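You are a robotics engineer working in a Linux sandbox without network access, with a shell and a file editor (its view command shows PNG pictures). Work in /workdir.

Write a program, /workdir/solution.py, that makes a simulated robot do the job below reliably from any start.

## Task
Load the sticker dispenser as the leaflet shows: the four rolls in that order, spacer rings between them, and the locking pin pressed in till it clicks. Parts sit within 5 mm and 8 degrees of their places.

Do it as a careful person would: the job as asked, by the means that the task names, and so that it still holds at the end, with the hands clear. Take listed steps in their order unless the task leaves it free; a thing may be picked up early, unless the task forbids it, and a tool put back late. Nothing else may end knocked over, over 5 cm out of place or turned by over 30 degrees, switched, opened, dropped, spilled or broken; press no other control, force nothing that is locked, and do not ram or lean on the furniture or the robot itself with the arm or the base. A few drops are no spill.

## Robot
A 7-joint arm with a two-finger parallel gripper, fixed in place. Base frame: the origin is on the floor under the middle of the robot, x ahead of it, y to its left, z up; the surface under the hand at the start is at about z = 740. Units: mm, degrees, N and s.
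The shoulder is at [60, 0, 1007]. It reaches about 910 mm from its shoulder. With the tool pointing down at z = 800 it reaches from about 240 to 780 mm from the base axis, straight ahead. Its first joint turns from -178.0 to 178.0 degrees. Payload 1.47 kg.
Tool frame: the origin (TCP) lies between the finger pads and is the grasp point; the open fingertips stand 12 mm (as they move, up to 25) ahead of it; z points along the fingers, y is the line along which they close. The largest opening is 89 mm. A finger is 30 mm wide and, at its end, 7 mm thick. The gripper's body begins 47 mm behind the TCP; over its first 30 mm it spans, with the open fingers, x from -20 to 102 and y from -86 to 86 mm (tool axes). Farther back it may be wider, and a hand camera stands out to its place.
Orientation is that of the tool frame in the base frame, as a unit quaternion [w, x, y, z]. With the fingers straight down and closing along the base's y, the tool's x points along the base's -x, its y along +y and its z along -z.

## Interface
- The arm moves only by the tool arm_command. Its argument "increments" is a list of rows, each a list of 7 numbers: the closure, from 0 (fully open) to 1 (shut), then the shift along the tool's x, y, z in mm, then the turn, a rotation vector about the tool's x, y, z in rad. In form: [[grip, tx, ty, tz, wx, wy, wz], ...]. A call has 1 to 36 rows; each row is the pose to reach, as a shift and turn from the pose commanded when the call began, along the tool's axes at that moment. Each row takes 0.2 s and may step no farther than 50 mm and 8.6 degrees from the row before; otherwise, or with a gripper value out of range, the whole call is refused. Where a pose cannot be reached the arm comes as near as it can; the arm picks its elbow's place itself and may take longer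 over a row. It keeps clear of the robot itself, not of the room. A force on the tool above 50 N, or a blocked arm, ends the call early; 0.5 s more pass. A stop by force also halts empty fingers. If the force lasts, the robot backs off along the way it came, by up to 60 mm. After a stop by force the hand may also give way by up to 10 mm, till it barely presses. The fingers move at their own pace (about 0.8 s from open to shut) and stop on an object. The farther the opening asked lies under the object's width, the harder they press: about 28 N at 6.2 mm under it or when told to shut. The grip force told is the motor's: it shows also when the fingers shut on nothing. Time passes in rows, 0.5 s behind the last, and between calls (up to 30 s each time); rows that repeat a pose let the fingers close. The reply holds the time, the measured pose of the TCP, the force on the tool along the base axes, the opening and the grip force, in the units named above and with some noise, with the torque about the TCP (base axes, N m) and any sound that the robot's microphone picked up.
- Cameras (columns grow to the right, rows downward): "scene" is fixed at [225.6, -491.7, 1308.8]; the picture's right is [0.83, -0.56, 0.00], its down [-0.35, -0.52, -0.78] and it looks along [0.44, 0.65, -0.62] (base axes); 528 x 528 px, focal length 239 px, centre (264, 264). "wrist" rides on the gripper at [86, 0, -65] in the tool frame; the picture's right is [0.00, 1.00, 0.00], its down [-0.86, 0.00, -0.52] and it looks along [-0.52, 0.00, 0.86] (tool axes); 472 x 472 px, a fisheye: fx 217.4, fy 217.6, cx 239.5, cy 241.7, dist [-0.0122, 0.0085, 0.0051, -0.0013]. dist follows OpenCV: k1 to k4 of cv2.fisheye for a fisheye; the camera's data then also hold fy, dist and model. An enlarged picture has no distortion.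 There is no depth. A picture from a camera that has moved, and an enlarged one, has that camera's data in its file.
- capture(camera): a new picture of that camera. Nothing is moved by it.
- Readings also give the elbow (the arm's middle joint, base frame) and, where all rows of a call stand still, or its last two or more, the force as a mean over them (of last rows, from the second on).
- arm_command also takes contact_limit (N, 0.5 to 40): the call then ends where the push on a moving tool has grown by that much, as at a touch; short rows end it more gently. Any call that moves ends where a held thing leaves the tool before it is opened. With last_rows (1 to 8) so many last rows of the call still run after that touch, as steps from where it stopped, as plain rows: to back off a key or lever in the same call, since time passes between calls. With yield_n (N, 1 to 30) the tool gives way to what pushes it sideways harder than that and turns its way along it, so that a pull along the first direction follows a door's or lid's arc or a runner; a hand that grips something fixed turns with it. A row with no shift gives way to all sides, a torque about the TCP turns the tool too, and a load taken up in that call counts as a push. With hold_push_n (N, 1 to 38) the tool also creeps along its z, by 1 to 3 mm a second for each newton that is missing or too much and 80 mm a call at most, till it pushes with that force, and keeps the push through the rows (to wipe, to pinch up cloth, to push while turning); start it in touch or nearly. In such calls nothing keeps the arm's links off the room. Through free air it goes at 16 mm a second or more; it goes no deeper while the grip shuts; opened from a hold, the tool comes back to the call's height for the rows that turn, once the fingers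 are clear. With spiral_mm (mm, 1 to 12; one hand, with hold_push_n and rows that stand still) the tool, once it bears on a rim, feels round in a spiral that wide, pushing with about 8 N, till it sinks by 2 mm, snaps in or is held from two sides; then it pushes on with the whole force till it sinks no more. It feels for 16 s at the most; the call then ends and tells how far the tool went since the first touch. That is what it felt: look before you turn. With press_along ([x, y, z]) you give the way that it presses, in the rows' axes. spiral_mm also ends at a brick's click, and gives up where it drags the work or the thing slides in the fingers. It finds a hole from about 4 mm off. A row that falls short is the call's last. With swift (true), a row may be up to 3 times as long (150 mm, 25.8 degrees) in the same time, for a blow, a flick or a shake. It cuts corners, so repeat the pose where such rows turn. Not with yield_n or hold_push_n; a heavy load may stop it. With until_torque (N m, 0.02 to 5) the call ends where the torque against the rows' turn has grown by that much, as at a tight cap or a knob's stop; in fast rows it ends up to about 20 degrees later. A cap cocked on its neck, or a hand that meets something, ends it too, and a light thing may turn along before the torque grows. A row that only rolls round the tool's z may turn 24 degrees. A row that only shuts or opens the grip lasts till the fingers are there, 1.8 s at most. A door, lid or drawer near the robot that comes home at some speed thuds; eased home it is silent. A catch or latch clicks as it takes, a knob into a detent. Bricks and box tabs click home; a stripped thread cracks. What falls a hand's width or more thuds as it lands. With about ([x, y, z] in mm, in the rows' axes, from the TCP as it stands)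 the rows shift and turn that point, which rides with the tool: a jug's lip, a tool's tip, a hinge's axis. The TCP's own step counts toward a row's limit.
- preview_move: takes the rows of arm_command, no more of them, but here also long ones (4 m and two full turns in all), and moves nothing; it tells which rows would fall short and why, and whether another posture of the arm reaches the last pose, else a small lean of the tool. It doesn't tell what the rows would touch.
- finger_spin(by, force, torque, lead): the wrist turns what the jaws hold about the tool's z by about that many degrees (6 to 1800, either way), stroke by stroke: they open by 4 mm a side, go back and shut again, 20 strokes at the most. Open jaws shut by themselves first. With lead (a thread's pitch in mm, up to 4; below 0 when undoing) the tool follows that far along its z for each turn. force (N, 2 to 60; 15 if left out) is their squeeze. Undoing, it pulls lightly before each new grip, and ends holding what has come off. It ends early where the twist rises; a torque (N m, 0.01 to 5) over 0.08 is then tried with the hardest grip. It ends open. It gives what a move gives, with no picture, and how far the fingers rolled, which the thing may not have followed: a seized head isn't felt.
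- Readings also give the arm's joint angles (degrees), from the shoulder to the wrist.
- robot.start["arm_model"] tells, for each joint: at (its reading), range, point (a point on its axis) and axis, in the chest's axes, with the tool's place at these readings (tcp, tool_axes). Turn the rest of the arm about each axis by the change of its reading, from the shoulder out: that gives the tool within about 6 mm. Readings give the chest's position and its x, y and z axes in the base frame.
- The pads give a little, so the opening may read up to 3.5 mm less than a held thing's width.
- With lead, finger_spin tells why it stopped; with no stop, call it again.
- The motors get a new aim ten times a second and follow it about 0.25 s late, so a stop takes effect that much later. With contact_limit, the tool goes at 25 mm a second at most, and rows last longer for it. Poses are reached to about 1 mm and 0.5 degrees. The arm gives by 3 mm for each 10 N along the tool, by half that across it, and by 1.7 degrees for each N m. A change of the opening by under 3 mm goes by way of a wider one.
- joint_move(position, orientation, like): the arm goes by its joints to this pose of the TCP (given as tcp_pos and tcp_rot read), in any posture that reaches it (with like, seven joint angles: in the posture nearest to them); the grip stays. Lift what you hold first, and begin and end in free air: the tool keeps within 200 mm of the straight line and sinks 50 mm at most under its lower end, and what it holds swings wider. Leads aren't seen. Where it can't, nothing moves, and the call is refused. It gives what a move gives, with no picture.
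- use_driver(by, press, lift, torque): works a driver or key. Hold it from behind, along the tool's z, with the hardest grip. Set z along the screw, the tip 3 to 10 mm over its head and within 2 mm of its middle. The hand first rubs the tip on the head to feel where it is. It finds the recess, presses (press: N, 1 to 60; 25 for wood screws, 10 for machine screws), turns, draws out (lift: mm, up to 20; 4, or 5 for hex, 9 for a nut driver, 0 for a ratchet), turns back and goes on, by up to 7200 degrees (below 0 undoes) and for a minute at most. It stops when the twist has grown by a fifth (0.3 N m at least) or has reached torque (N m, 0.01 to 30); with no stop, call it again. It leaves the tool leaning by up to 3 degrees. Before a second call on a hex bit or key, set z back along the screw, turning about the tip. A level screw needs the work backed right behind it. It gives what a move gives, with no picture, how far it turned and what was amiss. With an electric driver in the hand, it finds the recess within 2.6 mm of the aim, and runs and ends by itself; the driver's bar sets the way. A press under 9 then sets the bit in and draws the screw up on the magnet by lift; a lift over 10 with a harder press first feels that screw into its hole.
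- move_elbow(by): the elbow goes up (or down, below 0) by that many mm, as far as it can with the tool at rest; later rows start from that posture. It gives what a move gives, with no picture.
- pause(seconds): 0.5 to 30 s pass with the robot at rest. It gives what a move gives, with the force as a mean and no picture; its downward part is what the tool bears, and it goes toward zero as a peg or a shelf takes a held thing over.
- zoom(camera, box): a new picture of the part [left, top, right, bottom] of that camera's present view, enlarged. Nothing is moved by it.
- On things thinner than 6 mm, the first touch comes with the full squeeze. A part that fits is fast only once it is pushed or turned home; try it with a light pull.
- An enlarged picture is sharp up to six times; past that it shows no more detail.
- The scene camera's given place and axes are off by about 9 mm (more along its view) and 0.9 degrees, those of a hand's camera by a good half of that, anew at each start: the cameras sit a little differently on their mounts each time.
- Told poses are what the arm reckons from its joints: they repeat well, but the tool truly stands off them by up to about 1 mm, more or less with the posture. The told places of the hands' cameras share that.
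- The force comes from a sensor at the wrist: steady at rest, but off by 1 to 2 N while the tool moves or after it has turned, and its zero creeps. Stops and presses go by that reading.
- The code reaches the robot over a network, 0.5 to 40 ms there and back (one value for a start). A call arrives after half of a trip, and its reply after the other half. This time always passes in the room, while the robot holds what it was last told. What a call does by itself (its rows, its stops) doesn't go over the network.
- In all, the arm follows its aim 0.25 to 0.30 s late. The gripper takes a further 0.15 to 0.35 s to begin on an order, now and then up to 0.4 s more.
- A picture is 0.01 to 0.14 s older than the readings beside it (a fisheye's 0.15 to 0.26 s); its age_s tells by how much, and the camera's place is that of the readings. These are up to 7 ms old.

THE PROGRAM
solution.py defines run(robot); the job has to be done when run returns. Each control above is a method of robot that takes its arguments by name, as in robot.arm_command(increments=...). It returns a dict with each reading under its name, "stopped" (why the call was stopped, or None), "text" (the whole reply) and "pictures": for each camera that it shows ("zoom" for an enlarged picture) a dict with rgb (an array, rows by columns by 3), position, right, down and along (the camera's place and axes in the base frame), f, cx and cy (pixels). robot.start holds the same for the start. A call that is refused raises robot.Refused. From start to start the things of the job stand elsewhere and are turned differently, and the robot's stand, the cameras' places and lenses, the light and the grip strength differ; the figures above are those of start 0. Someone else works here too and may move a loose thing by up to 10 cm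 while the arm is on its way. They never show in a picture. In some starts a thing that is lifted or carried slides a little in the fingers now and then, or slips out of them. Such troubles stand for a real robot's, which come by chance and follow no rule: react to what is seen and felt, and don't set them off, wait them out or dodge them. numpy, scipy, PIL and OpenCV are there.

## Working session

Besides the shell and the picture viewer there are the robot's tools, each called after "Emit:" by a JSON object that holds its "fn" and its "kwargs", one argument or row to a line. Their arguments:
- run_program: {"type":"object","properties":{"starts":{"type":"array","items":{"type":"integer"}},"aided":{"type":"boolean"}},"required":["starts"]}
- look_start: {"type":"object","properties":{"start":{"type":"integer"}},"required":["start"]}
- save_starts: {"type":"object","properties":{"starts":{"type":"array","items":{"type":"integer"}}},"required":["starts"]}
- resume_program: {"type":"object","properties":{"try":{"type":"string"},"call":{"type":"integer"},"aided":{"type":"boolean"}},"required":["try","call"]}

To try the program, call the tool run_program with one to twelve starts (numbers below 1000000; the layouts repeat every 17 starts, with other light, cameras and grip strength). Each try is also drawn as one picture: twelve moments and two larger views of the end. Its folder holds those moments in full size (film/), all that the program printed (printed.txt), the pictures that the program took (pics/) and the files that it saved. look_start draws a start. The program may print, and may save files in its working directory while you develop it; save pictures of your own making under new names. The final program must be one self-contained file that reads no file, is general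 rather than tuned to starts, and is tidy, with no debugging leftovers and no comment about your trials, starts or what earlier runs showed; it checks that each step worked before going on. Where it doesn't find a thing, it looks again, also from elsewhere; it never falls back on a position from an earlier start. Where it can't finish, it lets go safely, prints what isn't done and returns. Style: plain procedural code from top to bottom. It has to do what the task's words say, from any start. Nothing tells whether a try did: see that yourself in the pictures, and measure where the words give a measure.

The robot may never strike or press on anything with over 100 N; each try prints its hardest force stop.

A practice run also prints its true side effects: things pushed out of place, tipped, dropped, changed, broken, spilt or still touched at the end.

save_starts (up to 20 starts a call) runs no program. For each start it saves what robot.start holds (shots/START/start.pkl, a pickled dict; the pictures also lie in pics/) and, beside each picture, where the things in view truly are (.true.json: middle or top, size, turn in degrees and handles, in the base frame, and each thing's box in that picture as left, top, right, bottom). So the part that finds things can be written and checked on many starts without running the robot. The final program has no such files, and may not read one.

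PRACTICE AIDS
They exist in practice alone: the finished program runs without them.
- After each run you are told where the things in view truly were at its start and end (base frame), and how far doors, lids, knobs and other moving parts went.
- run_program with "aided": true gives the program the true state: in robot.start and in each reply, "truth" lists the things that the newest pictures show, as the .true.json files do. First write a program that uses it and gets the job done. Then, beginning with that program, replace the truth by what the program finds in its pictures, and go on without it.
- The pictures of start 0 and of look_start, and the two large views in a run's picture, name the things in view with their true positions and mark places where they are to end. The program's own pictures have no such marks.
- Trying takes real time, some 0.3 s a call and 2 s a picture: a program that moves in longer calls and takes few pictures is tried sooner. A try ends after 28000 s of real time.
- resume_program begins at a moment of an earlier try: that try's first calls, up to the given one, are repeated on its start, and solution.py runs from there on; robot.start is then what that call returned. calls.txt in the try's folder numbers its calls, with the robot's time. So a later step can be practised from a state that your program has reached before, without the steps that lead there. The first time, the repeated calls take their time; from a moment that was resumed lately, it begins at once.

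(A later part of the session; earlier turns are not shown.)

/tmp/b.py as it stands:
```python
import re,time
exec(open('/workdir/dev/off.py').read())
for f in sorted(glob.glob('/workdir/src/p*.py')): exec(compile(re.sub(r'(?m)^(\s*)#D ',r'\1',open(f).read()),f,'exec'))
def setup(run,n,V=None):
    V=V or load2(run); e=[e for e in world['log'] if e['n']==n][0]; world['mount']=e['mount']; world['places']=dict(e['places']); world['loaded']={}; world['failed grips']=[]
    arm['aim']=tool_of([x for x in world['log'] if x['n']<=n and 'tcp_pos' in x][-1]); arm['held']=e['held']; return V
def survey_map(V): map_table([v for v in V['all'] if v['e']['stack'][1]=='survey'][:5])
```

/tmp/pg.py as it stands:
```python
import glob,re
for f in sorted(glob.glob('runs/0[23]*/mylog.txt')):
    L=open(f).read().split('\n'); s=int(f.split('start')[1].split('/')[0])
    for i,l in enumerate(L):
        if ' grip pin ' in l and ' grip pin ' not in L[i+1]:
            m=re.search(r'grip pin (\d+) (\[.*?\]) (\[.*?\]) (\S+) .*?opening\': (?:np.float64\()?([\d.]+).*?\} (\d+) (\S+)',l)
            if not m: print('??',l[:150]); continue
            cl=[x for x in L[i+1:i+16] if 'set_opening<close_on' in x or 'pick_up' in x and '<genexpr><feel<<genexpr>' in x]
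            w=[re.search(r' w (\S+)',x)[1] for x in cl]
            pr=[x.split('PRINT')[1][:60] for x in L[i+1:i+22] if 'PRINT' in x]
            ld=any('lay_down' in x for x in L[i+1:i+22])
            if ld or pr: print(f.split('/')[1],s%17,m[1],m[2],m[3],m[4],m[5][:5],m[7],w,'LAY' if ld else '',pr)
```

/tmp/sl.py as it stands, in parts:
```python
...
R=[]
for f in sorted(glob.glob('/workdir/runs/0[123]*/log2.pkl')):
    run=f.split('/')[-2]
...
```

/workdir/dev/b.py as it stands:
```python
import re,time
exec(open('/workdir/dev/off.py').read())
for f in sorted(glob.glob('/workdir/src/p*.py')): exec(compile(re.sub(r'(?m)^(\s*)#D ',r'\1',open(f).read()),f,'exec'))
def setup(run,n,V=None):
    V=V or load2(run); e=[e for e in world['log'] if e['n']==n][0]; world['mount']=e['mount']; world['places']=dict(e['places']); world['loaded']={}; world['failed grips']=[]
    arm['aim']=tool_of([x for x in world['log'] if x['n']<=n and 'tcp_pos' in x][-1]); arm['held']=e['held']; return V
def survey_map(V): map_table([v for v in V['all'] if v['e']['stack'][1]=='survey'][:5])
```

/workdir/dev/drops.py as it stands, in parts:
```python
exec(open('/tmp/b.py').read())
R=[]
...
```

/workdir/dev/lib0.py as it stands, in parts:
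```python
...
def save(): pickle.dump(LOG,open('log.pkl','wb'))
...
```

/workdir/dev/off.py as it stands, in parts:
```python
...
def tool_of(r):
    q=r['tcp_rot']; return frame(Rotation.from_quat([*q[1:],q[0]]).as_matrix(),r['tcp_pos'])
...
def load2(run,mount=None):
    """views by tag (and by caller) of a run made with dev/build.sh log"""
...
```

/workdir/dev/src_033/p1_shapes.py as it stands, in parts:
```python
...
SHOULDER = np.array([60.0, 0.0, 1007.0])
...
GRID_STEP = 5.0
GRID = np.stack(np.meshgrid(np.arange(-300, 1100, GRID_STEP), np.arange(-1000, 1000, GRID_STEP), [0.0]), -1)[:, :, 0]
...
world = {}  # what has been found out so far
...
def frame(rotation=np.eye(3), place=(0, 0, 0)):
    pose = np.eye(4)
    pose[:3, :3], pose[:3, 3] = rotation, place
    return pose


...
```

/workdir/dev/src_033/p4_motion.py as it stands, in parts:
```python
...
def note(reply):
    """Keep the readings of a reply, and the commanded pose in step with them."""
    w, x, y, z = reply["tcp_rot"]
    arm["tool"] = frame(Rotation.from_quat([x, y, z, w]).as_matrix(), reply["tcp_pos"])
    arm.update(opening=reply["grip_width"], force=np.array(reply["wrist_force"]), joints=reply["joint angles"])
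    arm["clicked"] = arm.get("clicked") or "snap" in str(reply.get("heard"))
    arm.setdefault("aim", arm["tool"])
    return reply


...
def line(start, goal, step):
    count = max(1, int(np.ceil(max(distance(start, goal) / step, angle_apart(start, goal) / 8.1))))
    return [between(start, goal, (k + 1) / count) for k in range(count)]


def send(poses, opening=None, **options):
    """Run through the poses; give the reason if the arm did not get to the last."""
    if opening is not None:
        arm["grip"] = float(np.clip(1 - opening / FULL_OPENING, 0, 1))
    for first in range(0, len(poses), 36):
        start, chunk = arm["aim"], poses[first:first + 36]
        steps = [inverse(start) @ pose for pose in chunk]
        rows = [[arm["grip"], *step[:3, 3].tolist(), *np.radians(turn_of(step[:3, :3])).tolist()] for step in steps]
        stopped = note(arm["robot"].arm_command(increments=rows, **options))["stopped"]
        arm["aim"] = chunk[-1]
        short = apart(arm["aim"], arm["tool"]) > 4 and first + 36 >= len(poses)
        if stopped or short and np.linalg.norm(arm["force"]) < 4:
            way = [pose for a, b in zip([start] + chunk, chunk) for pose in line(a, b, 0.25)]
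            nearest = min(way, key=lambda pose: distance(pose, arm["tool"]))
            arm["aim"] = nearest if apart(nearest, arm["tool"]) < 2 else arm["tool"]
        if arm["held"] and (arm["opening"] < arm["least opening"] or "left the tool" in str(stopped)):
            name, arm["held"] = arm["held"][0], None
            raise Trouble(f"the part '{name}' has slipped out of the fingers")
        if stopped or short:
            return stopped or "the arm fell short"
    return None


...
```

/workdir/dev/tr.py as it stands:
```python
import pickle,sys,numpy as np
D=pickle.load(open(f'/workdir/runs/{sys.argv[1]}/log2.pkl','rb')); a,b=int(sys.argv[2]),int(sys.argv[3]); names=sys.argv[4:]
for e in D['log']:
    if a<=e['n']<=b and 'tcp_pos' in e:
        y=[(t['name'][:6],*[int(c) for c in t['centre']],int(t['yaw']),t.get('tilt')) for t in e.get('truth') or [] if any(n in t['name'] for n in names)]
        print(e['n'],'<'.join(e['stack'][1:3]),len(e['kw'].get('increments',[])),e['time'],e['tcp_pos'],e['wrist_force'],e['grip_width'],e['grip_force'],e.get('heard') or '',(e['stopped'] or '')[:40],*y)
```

Emit:
{"fn": "run_program", "kwargs": {
  "starts": [7,24,41,58,10,27,44,28,1,18,32],
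  "aided": true
}}

```text
start 7: the program ran to its end; ended at 660 s after 314 calls; force stops 0; side effects: none; picture: runs/039_start7/film.png
truly, at the start (base frame, mm): sticker dispenser middle [647.0, 130.0, 794.0], turned -111.0 degrees; blue sticker roll middle [538.0, -185.0, 775.0], turned -162.0 degrees; spacer ring middle [630.0, 456.0, 777.0], turned -28.0 degrees; red sticker roll middle [500.0, -71.0, 775.0], turned -162.0 degrees; spacer ring middle [605.0, 407.0, 777.0], turned -28.0 degrees; yellow sticker roll middle [557.0, -242.0, 775.0], turned -162.0 degrees; spacer ring middle [579.0, 358.0, 777.0], turned -28.0 degrees; green sticker roll middle [519.0, -128.0, 775.0], turned -162.0 degrees; roll cradle middle [535.0, -175.0, 759.0], turned -72.0 degrees
truly, at the end (base frame, mm): sticker dispenser middle [647.0, 130.0, 794.0], turned -111.0 degrees; blue sticker roll middle [679.0, 213.0, 814.0], turned 159.0 degrees; spacer ring middle [646.0, 127.0, 814.0], turned 159.0 degrees; red sticker roll middle [666.0, 179.0, 814.0], turned 159.0 degrees; spacer ring middle [659.0, 161.0, 814.0], turned 159.0 degrees; yellow sticker roll middle [652.0, 144.0, 814.0], turned -21.0 degrees; spacer ring middle [672.0, 196.0, 814.0], turned 159.0 degrees; green sticker roll middle [639.0, 110.0, 814.0], turned -21.0 degrees; locking pin middle [632.0, 91.0, 831.0], turned 149.0 degrees; leaflet middle [920.0, 208.0, 873.0], turned -97.0 degrees; roll cradle middle [535.0, -176.0, 759.0], turned -72.0 degrees; spacer cradle middle [605.0, 407.0, 747.0], turned -118.0 degrees
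Trying again: the part 'pin' has slipped out of the fingers
Done: blue, ring 1, red, ring 2, yellow, ring 3, green and the pin are in place.

start 24: the program ran to its end; ended at 699 s after 312 calls; force stops 0; side effects: sd spacer0 on the floor; picture: runs/039_start24/film.png
truly, at the start (base frame, mm): sticker dispenser middle [647.0, 129.0, 794.0], turned -111.0 degrees; blue sticker roll middle [538.0, -185.0, 775.0], turned -162.0 degrees; spacer ring middle [631.0, 455.0, 777.0], turned -28.0 degrees; red sticker roll middle [500.0, -71.0, 775.0], turned -162.0 degrees; spacer ring middle [605.0, 407.0, 777.0], turned -28.0 degrees; yellow sticker roll middle [557.0, -242.0, 775.0], turned -162.0 degrees; spacer ring middle [579.0, 358.0, 777.0], turned -28.0 degrees; green sticker roll middle [519.0, -128.0, 775.0], turned -162.0 degrees; locking pin middle [599.0, -282.0, 760.0], turned -133.0 degrees; roll cradle middle [535.0, -176.0, 759.0], turned -72.0 degrees
truly, at the end (base frame, mm): sticker dispenser middle [647.0, 129.0, 794.0], turned -111.0 degrees; blue sticker roll middle [679.0, 213.0, 814.0], turned -21.0 degrees; spacer ring middle [164.0, 271.0, 6.0], turned 62.0 degrees; red sticker roll middle [666.0, 178.0, 814.0], turned 159.0 degrees; spacer ring middle [659.0, 161.0, 814.0], turned 159.0 degrees; yellow sticker roll middle [653.0, 144.0, 814.0], turned 159.0 degrees; spacer ring middle [672.0, 196.0, 814.0], turned -21.0 degrees; green sticker roll middle [520.0, -128.0, 775.0], turned -162.0 degrees; locking pin middle [599.0, -282.0, 759.0], turned -135.0 degrees
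Trying again: the part 'ring 3' has slipped out of the fingers
Not done: the part 'ring 3' is not to be found. Still to be put on: ring 3, green, pin.

start 41: the program ran to its end; ended at 583 s after 280 calls; force stops 0; side effects: none; picture: runs/039_start41/film.png
truly, at the start (base frame, mm): sticker dispenser middle [647.0, 130.0, 794.0], turned -111.0 degrees; blue sticker roll middle [538.0, -185.0, 775.0], turned -162.0 degrees; spacer ring middle [630.0, 456.0, 777.0], turned -28.0 degrees; red sticker roll middle [500.0, -71.0, 775.0], turned -162.0 degrees; spacer ring middle [605.0, 407.0, 777.0], turned -28.0 degrees; yellow sticker roll middle [557.0, -242.0, 775.0], turned -162.0 degrees; spacer ring middle [579.0, 358.0, 777.0], turned -28.0 degrees; green sticker roll middle [519.0, -128.0, 775.0], turned -162.0 degrees; spacer cradle middle [605.0, 407.0, 747.0], turned -118.0 degrees
truly, at the end (base frame, mm): sticker dispenser middle [647.0, 130.0, 794.0], turned -111.0 degrees; blue sticker roll middle [679.0, 213.0, 814.0], turned 159.0 degrees; spacer ring middle [646.0, 127.0, 814.0], turned 159.0 degrees; red sticker roll middle [665.0, 179.0, 814.0], turned -21.0 degrees; spacer ring middle [659.0, 161.0, 814.0], turned 159.0 degrees; yellow sticker roll middle [653.0, 144.0, 814.0], turned 159.0 degrees; spacer ring middle [672.0, 196.0, 814.0], turned 159.0 degrees; green sticker roll middle [639.0, 109.0, 814.0], turned 160.0 degrees; locking pin middle [632.0, 91.0, 831.0], turned 163.0 degrees; leaflet middle [920.0, 208.0, 873.0], turned -97.0 degrees; roll cradle middle [535.0, -175.0, 759.0], turned -72.0 degrees; spacer cradle middle [604.0, 407.0, 747.0], turned -118.0 degrees
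Done: blue, ring 1, red, ring 2, yellow, ring 3, green and the pin are in place.

start 58: the program ran to its end; ended at 593 s after 284 calls; force stops 0; side effects: none; picture: runs/039_start58/film.png
truly, at the start (base frame, mm): sticker dispenser middle [647.0, 129.0, 794.0], turned -111.0 degrees; blue sticker roll middle [538.0, -185.0, 775.0], turned -162.0 degrees; spacer ring middle [631.0, 455.0, 777.0], turned -28.0 degrees; red sticker roll middle [500.0, -71.0, 775.0], turned -162.0 degrees; spacer ring middle [605.0, 407.0, 777.0], turned -28.0 degrees; yellow sticker roll middle [557.0, -242.0, 775.0], turned -162.0 degrees; spacer ring middle [579.0, 358.0, 777.0], turned -28.0 degrees; green sticker roll middle [519.0, -128.0, 775.0], turned -162.0 degrees; locking pin middle [599.0, -282.0, 760.0], turned -133.0 degrees; spacer cradle middle [605.0, 407.0, 747.0], turned -118.0 degrees
truly, at the end (base frame, mm): sticker dispenser middle [647.0, 130.0, 794.0], turned -111.0 degrees; blue sticker roll middle [679.0, 213.0, 814.0], turned 159.0 degrees; spacer ring middle [646.0, 127.0, 814.0], turned -21.0 degrees; red sticker roll middle [666.0, 179.0, 814.0], turned 159.0 degrees; spacer ring middle [659.0, 161.0, 814.0], turned 159.0 degrees; yellow sticker roll middle [652.0, 144.0, 814.0], turned -21.0 degrees; spacer ring middle [672.0, 196.0, 814.0], turned 159.0 degrees; green sticker roll middle [639.0, 109.0, 814.0], turned -21.0 degrees; locking pin middle [632.0, 90.0, 831.0], turned 162.0 degrees; leaflet middle [921.0, 208.0, 873.0], turned -97.0 degrees; roll cradle middle [536.0, -176.0, 759.0], turned -72.0 degrees; spacer cradle middle [604.0, 407.0, 747.0], turned -118.0 degrees
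Done: blue, ring 1, red, ring 2, yellow, ring 3, green and the pin are in place.

start 10: the program ran to its end; ended at 656 s after 315 calls; force stops 0; side effects: none; picture: runs/039_start10/film.png
truly, at the start (base frame, mm): sticker dispenser middle [407.0, -355.0, 794.0], turned -108.0 degrees; blue sticker roll middle [219.0, -606.0, 775.0], turned 123.0 degrees; spacer ring middle [682.0, -218.0, 777.0], turned -13.0 degrees; red sticker roll middle [319.0, -541.0, 775.0], turned 123.0 degrees; spacer ring middle [670.0, -271.0, 777.0], turned -13.0 degrees; yellow sticker roll middle [168.0, -639.0, 775.0], turned 123.0 degrees; spacer ring middle [657.0, -325.0, 777.0], turned -13.0 degrees; green sticker roll middle [269.0, -573.0, 775.0], turned 123.0 degrees; locking pin middle [149.0, -672.0, 758.0], turned -167.0 degrees; roll cradle middle [227.0, -600.0, 759.0], turned -147.0 degrees
truly, at the end (base frame, mm): sticker dispenser middle [407.0, -355.0, 794.0], turned -108.0 degrees; blue sticker roll middle [434.0, -270.0, 814.0], turned -18.0 degrees; spacer ring middle [405.0, -358.0, 814.0], turned -18.0 degrees; red sticker roll middle [423.0, -306.0, 814.0], turned 162.0 degrees; spacer ring middle [417.0, -323.0, 814.0], turned 162.0 degrees; yellow sticker roll middle [411.0, -341.0, 814.0], turned -18.0 degrees; spacer ring middle [429.0, -288.0, 814.0], turned 162.0 degrees; green sticker roll middle [400.0, -376.0, 814.0], turned 162.0 degrees; locking pin middle [394.0, -395.0, 831.0], turned 173.0 degrees; leaflet middle [529.0, -666.0, 873.0], turned -142.0 degrees; roll cradle middle [227.0, -601.0, 759.0], turned -147.0 degrees; spacer cradle middle [669.0, -271.0, 747.0], turned -102.0 degrees
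Done: blue, ring 1, red, ring 2, yellow, ring 3, green and the pin are in place.

start 27: the program ran to its end; ended at 643 s after 307 calls; force stops 0; side effects: none; picture: runs/039_start27/film.png
truly, at the start (base frame, mm): sticker dispenser middle [407.0, -355.0, 794.0], turned -108.0 degrees; blue sticker roll middle [219.0, -606.0, 775.0], turned 123.0 degrees; spacer ring middle [682.0, -218.0, 777.0], turned -13.0 degrees; red sticker roll middle [319.0, -541.0, 775.0], turned 123.0 degrees; spacer ring middle [670.0, -271.0, 777.0], turned -13.0 degrees; yellow sticker roll middle [168.0, -639.0, 775.0], turned 123.0 degrees; spacer ring middle [657.0, -325.0, 777.0], turned -13.0 degrees; green sticker roll middle [269.0, -573.0, 775.0], turned 123.0 degrees; locking pin middle [149.0, -672.0, 758.0], turned -167.0 degrees; spacer cradle middle [670.0, -271.0, 747.0], turned -103.0 degrees
truly, at the end (base frame, mm): sticker dispenser middle [407.0, -355.0, 794.0], turned -108.0 degrees; blue sticker roll middle [434.0, -270.0, 814.0], turned -18.0 degrees; spacer ring middle [406.0, -358.0, 814.0], turned 162.0 degrees; red sticker roll middle [423.0, -305.0, 814.0], turned -18.0 degrees; spacer ring middle [417.0, -323.0, 814.0], turned -18.0 degrees; yellow sticker roll middle [411.0, -340.0, 814.0], turned 162.0 degrees; spacer ring middle [429.0, -287.0, 814.0], turned 162.0 degrees; green sticker roll middle [400.0, -375.0, 814.0], turned -19.0 degrees; locking pin middle [394.0, -395.0, 831.0], turned 171.0 degrees; leaflet middle [529.0, -666.0, 873.0], turned -142.0 degrees; roll cradle middle [227.0, -601.0, 759.0], turned -147.0 degrees; spacer cradle middle [670.0, -272.0, 747.0], turned -103.0 degrees
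Done: blue, ring 1, red, ring 2, yellow, ring 3, green and the pin are in place.

start 44: the program ran to its end; ended at 1047 s after 492 calls; force stops 0; side effects: none; picture: runs/039_start44/film.png
truly, at the start (base frame, mm): sticker dispenser middle [407.0, -355.0, 794.0], turned -108.0 degrees; blue sticker roll middle [219.0, -606.0, 775.0], turned 123.0 degrees; spacer ring middle [682.0, -218.0, 777.0], turned -13.0 degrees; red sticker roll middle [319.0, -541.0, 775.0], turned 123.0 degrees; spacer ring middle [670.0, -271.0, 777.0], turned -13.0 degrees; yellow sticker roll middle [168.0, -639.0, 775.0], turned 123.0 degrees; spacer ring middle [657.0, -325.0, 777.0], turned -13.0 degrees; green sticker roll middle [269.0, -573.0, 775.0], turned 123.0 degrees; locking pin middle [149.0, -672.0, 758.0], turned -167.0 degrees; roll cradle middle [227.0, -600.0, 759.0], turned -147.0 degrees
truly, at the end (base frame, mm): sticker dispenser middle [407.0, -355.0, 794.0], turned -108.0 degrees; blue sticker roll middle [434.0, -270.0, 814.0], turned -18.0 degrees; spacer ring middle [406.0, -358.0, 814.0], turned 162.0 degrees; red sticker roll middle [423.0, -305.0, 814.0], turned -18.0 degrees; spacer ring middle [417.0, -323.0, 814.0], turned -18.0 degrees; yellow sticker roll middle [411.0, -340.0, 814.0], turned 162.0 degrees; spacer ring middle [429.0, -287.0, 814.0], turned 162.0 degrees; green sticker roll middle [400.0, -375.0, 814.0], turned -18.0 degrees; locking pin middle [394.0, -395.0, 831.0], turned 171.0 degrees; leaflet middle [529.0, -666.0, 873.0], turned -142.0 degrees; roll cradle middle [228.0, -602.0, 759.0], turned -147.0 degrees; spacer cradle middle [671.0, -272.0, 747.0], turned -103.0 degrees
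Trying again: the part 'yellow' has slipped out of the fingers
Trying again: the part 'yellow' has slipped out of the fingers
Trying again: the part 'ring 3' has slipped out of the fingers
Trying again: the part 'pin' has slipped out of the fingers
Done: blue, ring 1, red, ring 2, yellow, ring 3, green and the pin are in place.

start 28: the program ran to its end; ended at 597 s after 298 calls; force stops 0; side effects: none; picture: runs/039_start28/film.png
truly, at the start (base frame, mm): sticker dispenser middle [532.0, 9.0, 794.0], turned 34.0 degrees; blue sticker roll middle [510.0, -318.0, 775.0], turned -159.0 degrees; spacer ring middle [409.0, 283.0, 777.0], turned 36.0 degrees; red sticker roll middle [466.0, -207.0, 775.0], turned -159.0 degrees; spacer ring middle [442.0, 239.0, 777.0], turned 36.0 degrees; yellow sticker roll middle [532.0, -374.0, 775.0], turned -159.0 degrees; spacer ring middle [474.0, 195.0, 777.0], turned 36.0 degrees; green sticker roll middle [488.0, -263.0, 775.0], turned -159.0 degrees; locking pin middle [579.0, -428.0, 754.0], turned 35.0 degrees; spacer cradle middle [442.0, 239.0, 747.0], turned -54.0 degrees
truly, at the end (base frame, mm): sticker dispenser middle [532.0, 9.0, 794.0], turned 34.0 degrees; blue sticker roll middle [458.0, -41.0, 814.0], turned -56.0 degrees; spacer ring middle [535.0, 11.0, 814.0], turned -56.0 degrees; red sticker roll middle [489.0, -20.0, 814.0], turned 124.0 degrees; spacer ring middle [504.0, -10.0, 814.0], turned 124.0 degrees; yellow sticker roll middle [520.0, 1.0, 814.0], turned 124.0 degrees; spacer ring middle [474.0, -31.0, 814.0], turned 124.0 degrees; green sticker roll middle [550.0, 22.0, 814.0], turned 127.0 degrees; locking pin middle [567.0, 33.0, 831.0], turned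 -20.0 degrees; leaflet middle [829.0, -73.0, 873.0], turned -83.0 degrees; spacer cradle middle [441.0, 239.0, 747.0], turned -54.0 degrees; roll cradle middle [506.0, -309.0, 759.0], turned -69.0 degrees
Done: blue, ring 1, red, ring 2, yellow, ring 3, green and the pin are in place.

start 1: the program ran to its end; ended at 912 s after 432 calls; force stops 0; side effects: none; picture: runs/039_start1/film.png
truly, at the start (base frame, mm): sticker dispenser middle [502.0, -436.0, 794.0], turned -146.0 degrees; blue sticker roll middle [153.0, -535.0, 775.0], turned 144.0 degrees; spacer ring middle [522.0, -185.0, 777.0], turned -59.0 degrees; red sticker roll middle [224.0, -438.0, 775.0], turned 144.0 degrees; spacer ring middle [475.0, -213.0, 777.0], turned -59.0 degrees; yellow sticker roll middle [118.0, -583.0, 775.0], turned 144.0 degrees; spacer ring middle [427.0, -241.0, 777.0], turned -59.0 degrees; green sticker roll middle [189.0, -486.0, 775.0], turned 144.0 degrees; locking pin middle [80.0, -602.0, 758.0], turned -77.0 degrees; spacer cradle middle [475.0, -213.0, 747.0], turned -149.0 degrees
truly, at the end (base frame, mm): sticker dispenser middle [502.0, -436.0, 794.0], turned -145.0 degrees; blue sticker roll middle [576.0, -386.0, 814.0], turned -55.0 degrees; spacer ring middle [499.0, -438.0, 814.0], turned 125.0 degrees; red sticker roll middle [545.0, -407.0, 814.0], turned 125.0 degrees; spacer ring middle [530.0, -417.0, 814.0], turned 125.0 degrees; yellow sticker roll middle [515.0, -428.0, 814.0], turned -55.0 degrees; spacer ring middle [560.0, -396.0, 814.0], turned 125.0 degrees; green sticker roll middle [484.0, -449.0, 814.0], turned 124.0 degrees; locking pin middle [467.0, -460.0, 831.0], turned -29.0 degrees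; leaflet middle [696.0, -599.0, 873.0], turned -152.0 degrees; spacer cradle middle [474.0, -211.0, 747.0], turned -149.0 degrees; roll cradle middle [159.0, -526.0, 759.0], turned -126.0 degrees
Trying again: the part 'green' has slipped out of the fingers
Trying again: the part 'green' has slipped out of the fingers
Trying again: the part 'green' has slipped out of the fingers
Trying again: the part 'pin' has slipped out of the fingers
Done: blue, ring 1, red, ring 2, yellow, ring 3, green and the pin are in place.

start 18: the program ran to its end; ended at 581 s after 289 calls; force stops 0; side effects: none; picture: runs/039_start18/film.png
truly, at the start (base frame, mm): sticker dispenser middle [502.0, -436.0, 794.0], turned -146.0 degrees; blue sticker roll middle [153.0, -535.0, 775.0], turned 144.0 degrees; spacer ring middle [522.0, -185.0, 777.0], turned -59.0 degrees; red sticker roll middle [224.0, -438.0, 775.0], turned 144.0 degrees; spacer ring middle [475.0, -213.0, 777.0], turned -59.0 degrees; yellow sticker roll middle [118.0, -583.0, 775.0], turned 144.0 degrees; spacer ring middle [427.0, -241.0, 777.0], turned -59.0 degrees; green sticker roll middle [189.0, -486.0, 775.0], turned 144.0 degrees; locking pin middle [80.0, -602.0, 758.0], turned -77.0 degrees; spacer cradle middle [475.0, -213.0, 747.0], turned -149.0 degrees
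truly, at the end (base frame, mm): sticker dispenser middle [502.0, -436.0, 794.0], turned -146.0 degrees; blue sticker roll middle [576.0, -386.0, 814.0], turned -55.0 degrees; spacer ring middle [499.0, -438.0, 814.0], turned 123.0 degrees; red sticker roll middle [545.0, -407.0, 814.0], turned -56.0 degrees; spacer ring middle [530.0, -417.0, 814.0], turned -56.0 degrees; yellow sticker roll middle [514.0, -428.0, 814.0], turned -62.0 degrees; spacer ring middle [560.0, -396.0, 814.0], turned 125.0 degrees; green sticker roll middle [484.0, -449.0, 814.0], turned -60.0 degrees; locking pin middle [467.0, -460.0, 831.0], turned 132.0 degrees; leaflet middle [696.0, -599.0, 873.0], turned -152.0 degrees; spacer cradle middle [475.0, -214.0, 747.0], turned -149.0 degrees; roll cradle middle [160.0, -527.0, 759.0], turned -126.0 degrees
Done: blue, ring 1, red, ring 2, yellow, ring 3, green and the pin are in place.

start 32: the program ran to its end; ended at 603 s after 303 calls; force stops 0; side effects: none; picture: runs/039_start32/film.png
truly, at the start (base frame, mm): sticker dispenser middle [628.0, 51.0, 794.0], turned 18.0 degrees; blue sticker roll middle [609.0, -220.0, 775.0], turned -174.0 degrees; spacer ring middle [611.0, 414.0, 777.0], turned -34.0 degrees; red sticker roll middle [597.0, -101.0, 775.0], turned -174.0 degrees; spacer ring middle [581.0, 368.0, 777.0], turned -34.0 degrees; yellow sticker roll middle [615.0, -280.0, 775.0], turned -174.0 degrees; spacer ring middle [550.0, 322.0, 777.0], turned -34.0 degrees; green sticker roll middle [603.0, -161.0, 775.0], turned -174.0 degrees; locking pin middle [603.0, -362.0, 752.0], turned -145.0 degrees; spacer cradle middle [581.0, 368.0, 747.0], turned -124.0 degrees
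truly, at the end (base frame, mm): sticker dispenser middle [628.0, 51.0, 794.0], turned 18.0 degrees; blue sticker roll middle [543.0, 23.0, 814.0], turned 108.0 degrees; spacer ring middle [631.0, 52.0, 814.0], turned 108.0 degrees; red sticker roll middle [578.0, 34.0, 814.0], turned 108.0 degrees; spacer ring middle [596.0, 40.0, 814.0], turned 108.0 degrees; yellow sticker roll middle [613.0, 46.0, 814.0], turned 109.0 degrees; spacer ring middle [560.0, 29.0, 814.0], turned 108.0 degrees; green sticker roll middle [649.0, 58.0, 814.0], turned 108.0 degrees; locking pin middle [667.0, 64.0, 831.0], turned -7.0 degrees; leaflet middle [930.0, 139.0, 873.0], turned -101.0 degrees; roll cradle middle [609.0, -210.0, 759.0], turned -84.0 degrees; spacer cradle middle [580.0, 368.0, 747.0], turned -124.0 degrees
Done: blue, ring 1, red, ring 2, yellow, ring 3, green and the pin are in place.
```

```bash
cd /workdir; for s in 7 44 1; do echo "== $s"; f=runs/039_start$s/mylog.txt; n=$(grep -n "'pin' has slipped" $f | cut -d: -f1); head -$n $f | grep "grip pin" | tail -1 | cut -c1-150; sed -n "$((n-4)),$((n-1))p" $f | cut -c1-215; done; echo == 24; f=runs/039_start24/mylog.txt; n=$(grep -n "has slipped" $f | cut -d: -f1); sed -n "$((n-4)),$((n-1))p" $f | cut -c1-215; python3 /tmp/pg.py | grep "^039"
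```

```text
== 7
[248] grip pin 63 [-1.  0.  0.] [-15.   0.  20.] 17.40 {'opening': np.float64(24.4), 'backward': True} 2 16.25 [array([ 0.,  0., 55.])]
[254] arm_command rest<move<close_on<pick_up 3 [592.7, -252.3, 837.3] F [0.3, 0.9, 0.2] w 24.10 J [-37, 45, 22, 75, -23, 79, -147]  
[255] arm_command <genexpr><feel<close_on<pick_up 11 [577.8, -254.5, 785.5] F [0.1, 0.2, 0.3] w 24.10 J [-39, 46, 21, 82, -24, 71, -146]  
[256] arm_command set_opening<close_on<pick_up<load_pin 1 [577.8, -254.5, 785.6] F [-0.1, 0.3, 0.6] w 17.30 J [-39, 46, 21, 82, -24, 71, -146]  
[257] arm_command <genexpr><feel<<genexpr><pick_up 11 [577.7, -254.1, 827.3] F [0.1, 0.1, 0.1] w 0.00 J [-39, 42, 22, 81, -23, 76, -147]  stopped in row 10: the held thing left the tool; the commanded pose is now th
== 44
[419] grip pin 12 [0.74 0.   0.67] [-7.  0. 20.] 17.40 {'opening': np.float64(34.4), 'backward': True} 14 34.13 [array([ 0.,  0., 55.])]
[424] arm_command rest<move<close_on<pick_up 3 [-9.6, -516.4, 815.0] F [-0.1, 0.1, 0.2] w 34.00 J [-109, 28, -1, 108, 39, 60, -132]  
[425] arm_command <genexpr><feel<close_on<pick_up 11 [21.2, -519.2, 770.0] F [0.3, -0.2, -0.2] w 34.00 J [-107, 32, 1, 110, 43, 53, -135]  
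[426] arm_command set_opening<close_on<pick_up<load_pin 1 [21.1, -519.2, 770.0] F [0.5, -0.1, 0.0] w 17.60 J [-107, 32, 1, 110, 43, 53, -135]  
[427] arm_command <genexpr><feel<<genexpr><pick_up 11 [21.2, -519.2, 813.5] F [-0.1, -0.4, 0.6] w 0.00 J [-106, 27, 0, 110, 41, 57, -132]  stopped in row 11: the held thing left the tool; the commanded pose is now t
== 1
[360] grip pin 63 [-1.  0.  0.] [-15.   0.  20.] 17.40 {'opening': np.float64(24.4), 'backward': True} 2 3.72 [array([ 0.,  0., 55.])]
[367] arm_command set_opening<close_on<pick_up<load_pin 1 [41.4, -609.2, 776.0] F [0.0, 0.2, 0.0] w 17.20 J [-80, 40, -15, 95, 18, 45, 63]  
[368] arm_command <genexpr><feel<<genexpr><pick_up 11 [41.5, -608.6, 830.9] F [0.1, 0.1, -0.6] w 17.20 J [-78, 35, -17, 94, 16, 52, 64]  
[368] carry 1 33 202 5.04
[369] arm_command rest<travel<start_pin<load_pin 35 [280.8, -568.2, 923.2] F [1.2, 0.3, 0.0] w 0.00 J [-97, 37, 16, 85, 43, 75, -46] thud stopped in row 21: the held thing left the tool; the commanded pose is now th
== 24
[180] arm_command set_opening<close_on<pick_up<load_disc 1 [626.8, 445.0, 778.6] F [0.3, -0.3, 0.0] w 57.50 J [26, 57, 18, 68, -13, 46, -20]  
[181] arm_command <genexpr><feel<<genexpr><pick_up 11 [626.8, 445.2, 833.8] F [-0.1, 0.2, -0.3] w 57.50 J [25, 52, 19, 67, -12, 52, -20]  
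[181] carry 1 26 128 0.00
[182] arm_command rest<travel<thread_disc<load_disc 28 [440.1, 163.6, 864.3] F [0.4, -1.5, -0.1] w 0.00 J [3, -6, 18, 145, 18, 34, -58] thud stopped in row 18: the held thing left the tool; the commanded pose is now
039_start1 1 63 [-1.  0.  0.] [-15.   0.  20.] 17.40 24.4 3.72 ['24.80', '17.20', '17.20']  [" Trying again: the part 'pin' has slipped out of the fingers"]
039_start10 10 163 [1. 0. 0.] [-51.   0.  20.] 6.00 23.0 3.22 ['22.70', '5.90', '5.90'] LAY []
039_start27 10 163 [1. 0. 0.] [-51.   0.  20.] 6.00 23.0 2.90 ['23.30', '6.00', '6.00'] LAY []
039_start28 11 27 [-0.94  0.   -0.34] [-6.  0. 20.] 17.40 34.40 8.86 ['34.80', '17.60', '17.60'] LAY []
039_start32 15 127 [0.94 0.   0.34] [-41.71   0.     7.  ] 9.60 16.59 2.52 ['16.70', '9.20', '5.90'] LAY []
039_start44 10 123 [1. 0. 0.] [-44.   0.  20.] 9.60 16.6 2.96 ['16.40', '6.00', '6.00'] LAY []
039_start44 10 12 [0.74 0.   0.67] [-7.  0. 20.] 17.40 34.4 34.13 ['34.00', '17.60', '0.00']  [" Trying again: the part 'pin' has slipped out of the fingers"]
039_start7 7 63 [-1.  0.  0.] [-15.   0.  20.] 17.40 24.4 16.25 ['24.10', '17.30', '0.00']  [" Trying again: the part 'pin' has slipped out of the fingers"]
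```

```bash
cd /workdir; sed -i "s#runs/0\[123\]\*/log2#runs/03[89]*/log2#" /tmp/sl.py; timeout 300 python3 /tmp/sl.py; n=$(grep "has slipped" runs/039_start24/mylog.txt | sed -E 's/^\[([0-9]+)\].*/\1/'); python3 dev/tr.py 039_start24 $((n-2)) $((n+3)) "spacer ring" | cut -c1-330
```

```text
rod ring 038/6 h 87 disp went LOST? 
travel ring 038/5 h 124 - went LOST? 
travel ring 038/7 h 118 - went LOST? 
travel ring 038/7 h 118 - went LOST? 
travel ring 038/7 h 134 - went LOST? 
travel ring 039/24 h 117 - went LOST? 
travel ring 039/44 h 119 tray went 175 flat
travel roll 039/1 h 117 - went 102 flat
travel roll 039/1 h 126 - went 145 flat
travel roll 039/1 h 128 disp went 63 flat
travel roll 039/44 h 124 - went 52 flat
travel roll 039/44 h 126 - went 45 flat
180 set_opening<close_on 1 363.9 [626.8, 445.0, 778.6] [0.3, -0.3, 0.0] 57.5 27.8   ('spacer', 631, 455, 777, -28, 90) ('spacer', 659, 161, 814, 159, 90) ('spacer', 672, 196, 814, -21, 90)
181 <genexpr><feel 11 366.7 [626.8, 445.2, 833.8] [-0.1, 0.2, -0.3] 57.5 27.7   ('spacer', 631, 455, 833, -27, 90) ('spacer', 659, 161, 814, 159, 90) ('spacer', 672, 196, 814, -21, 90)
182 rest<travel 28 371.1 [440.1, 163.6, 864.3] [0.4, -1.5, -0.1] 0.0 22.7 thud stopped in row 18: the held thing left t ('spacer', 136, 261, 30, 82, 108) ('spacer', 659, 161, 814, 159, 90) ('spacer', 672, 196, 814, -21, 90)
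183 set_opening<recover 1 372.6 [438.5, 167.2, 864.1] [0.1, -0.1, 0.0] 24.8 0.0   ('spacer', 164, 271, 6, 62, 180) ('spacer', 659, 161, 814, 159, 90) ('spacer', 672, 196, 814, -21, 90)
184 recover<regroup 3 373.7 [438.9, 167.3, 900.1] [-0.1, 0.2, 0.4] 24.8 0.0   ('spacer', 164, 271, 6, 62, 180) ('spacer', 659, 161, 814, 159, 90) ('spacer', 672, 196, 814, -21, 90)
185 set_opening<recover 1 375.5 [438.9, 167.2, 899.9] [-0.1, -0.1, 0.2] 88.7 0.0   ('spacer', 164, 271, 6, 62, 180) ('spacer', 659, 161, 814, 159, 90) ('spacer', 672, 196, 814, -21, 90)
```

```bash
cd /workdir; grep -n "def map_table" -A22 src/p3_search.py; grep -n "def top_down" -A16 src/p3_search.py; grep -n '"room"' src/*.py | cut -c1-60; cat > /tmp/paths.py <<'E'
exec(open('/tmp/b.py').read())
def plot(run,ways=None):
    V=load2(run); L=[e for e in world['log'] if 'tcp_pos' in e]; world['mount']=L[-1]['mount']; world['table']=L[-1].get('table') or 740.
    survey_map(V); room=world['room']
    im=np.dstack([np.clip(room*1.5,0,200)+40*(room>0)]*3).astype(np.uint8); im=cv2.resize(im,None,fx=2,fy=2,interpolation=cv2.INTER_NEAREST)
    px=lambda p:tuple(int(v) for v in (p[:2]-GRID[0,0,:2])/GRID_STEP*2)
    for i,e in enumerate(L):
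        if e.get('held') and 'travel' in e['stack'][:4] and 'increments' in e['kw']:
            s=tool_of(L[i-1]); P=[(s@frame(place=r[1:4]))[:3,3] for r in e['kw']['increments']]
            for a,b in zip([s[:3,3]]+P,P): cv2.line(im,px(a),px(b),(0,120,255) if e['held'][0]=='pin' else (255,0,0) if e['grip_width']<3 else (0,200,0),1)
    cv2.circle(im,px(SHOULDER),4,(255,255,0),-1); im=im[::-1,100:]; im=np.ascontiguousarray(im); cv2.putText(im,run,(5,15),0,.5,(255,255,0)); return im
if __name__=='__main__':
    Image.fromarray(np.hstack([plot(r) for r in sys.argv[1:]])).save('/tmp/m.png')
E
timeout 500 python3 /tmp/paths.py 039_start24 039_start44 039_start1 032_start148
```

```text
30:def map_table(views):
31-    """Mark on the map the table top, fading toward its rim, and how much bare table lies round each place."""
32-    patch = cv2.morphologyEx((plan(views, "table", 0) > 0.5).astype(np.uint8), cv2.MORPH_OPEN, np.ones((5, 5)))
33-    border = max(cv2.findContours(patch, cv2.RETR_EXTERNAL, cv2.CHAIN_APPROX_SIMPLE)[0], key=cv2.contourArea)
34-    top = cv2.fillConvexPoly(np.zeros_like(patch), cv2.convexHull(border), 1)
35-    world["table top"] = (cv2.distanceTransform(top, cv2.DIST_L2, 3) * GRID_STEP / 40 - 0.75).clip(0, 1)
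36-    world["room"] = cv2.distanceTransform(patch & top, cv2.DIST_L2, 3) * GRID_STEP
37-
38-
39-def peaks(chart, size, count):
40-    """The places of the map's highest bumps of about that size."""
41-    chart, places = cv2.GaussianBlur(chart, (0, 0), size / 2 / GRID_STEP), []
42-    while len(places) < count and chart.max() > 0.08:
43-        places.append(GRID[np.unravel_index(chart.argmax(), chart.shape)] + Z * world["table"])
44-        chart[np.linalg.norm(GRID[..., :2] - places[-1][:2], axis=-1) < 1.5 * size] = 0
45-    return places
46-
47-
48-def nearest_views(views, place, count):
49-    showing = [view for view in views if in_picture(view, project(view, place))]
50-    return sorted(showing or views, key=lambda view: -pixels_per_mm(view, place))[:count]
51-
52-
src/p3_search.py:36:    world["room"] = cv2.distanceTransfor
src/p4_motion.py:184:    clutter = np.clip(1.5 - sample(worl
src/p6_handle.py:239:    merit = np.minimum(world["room"], 1
```

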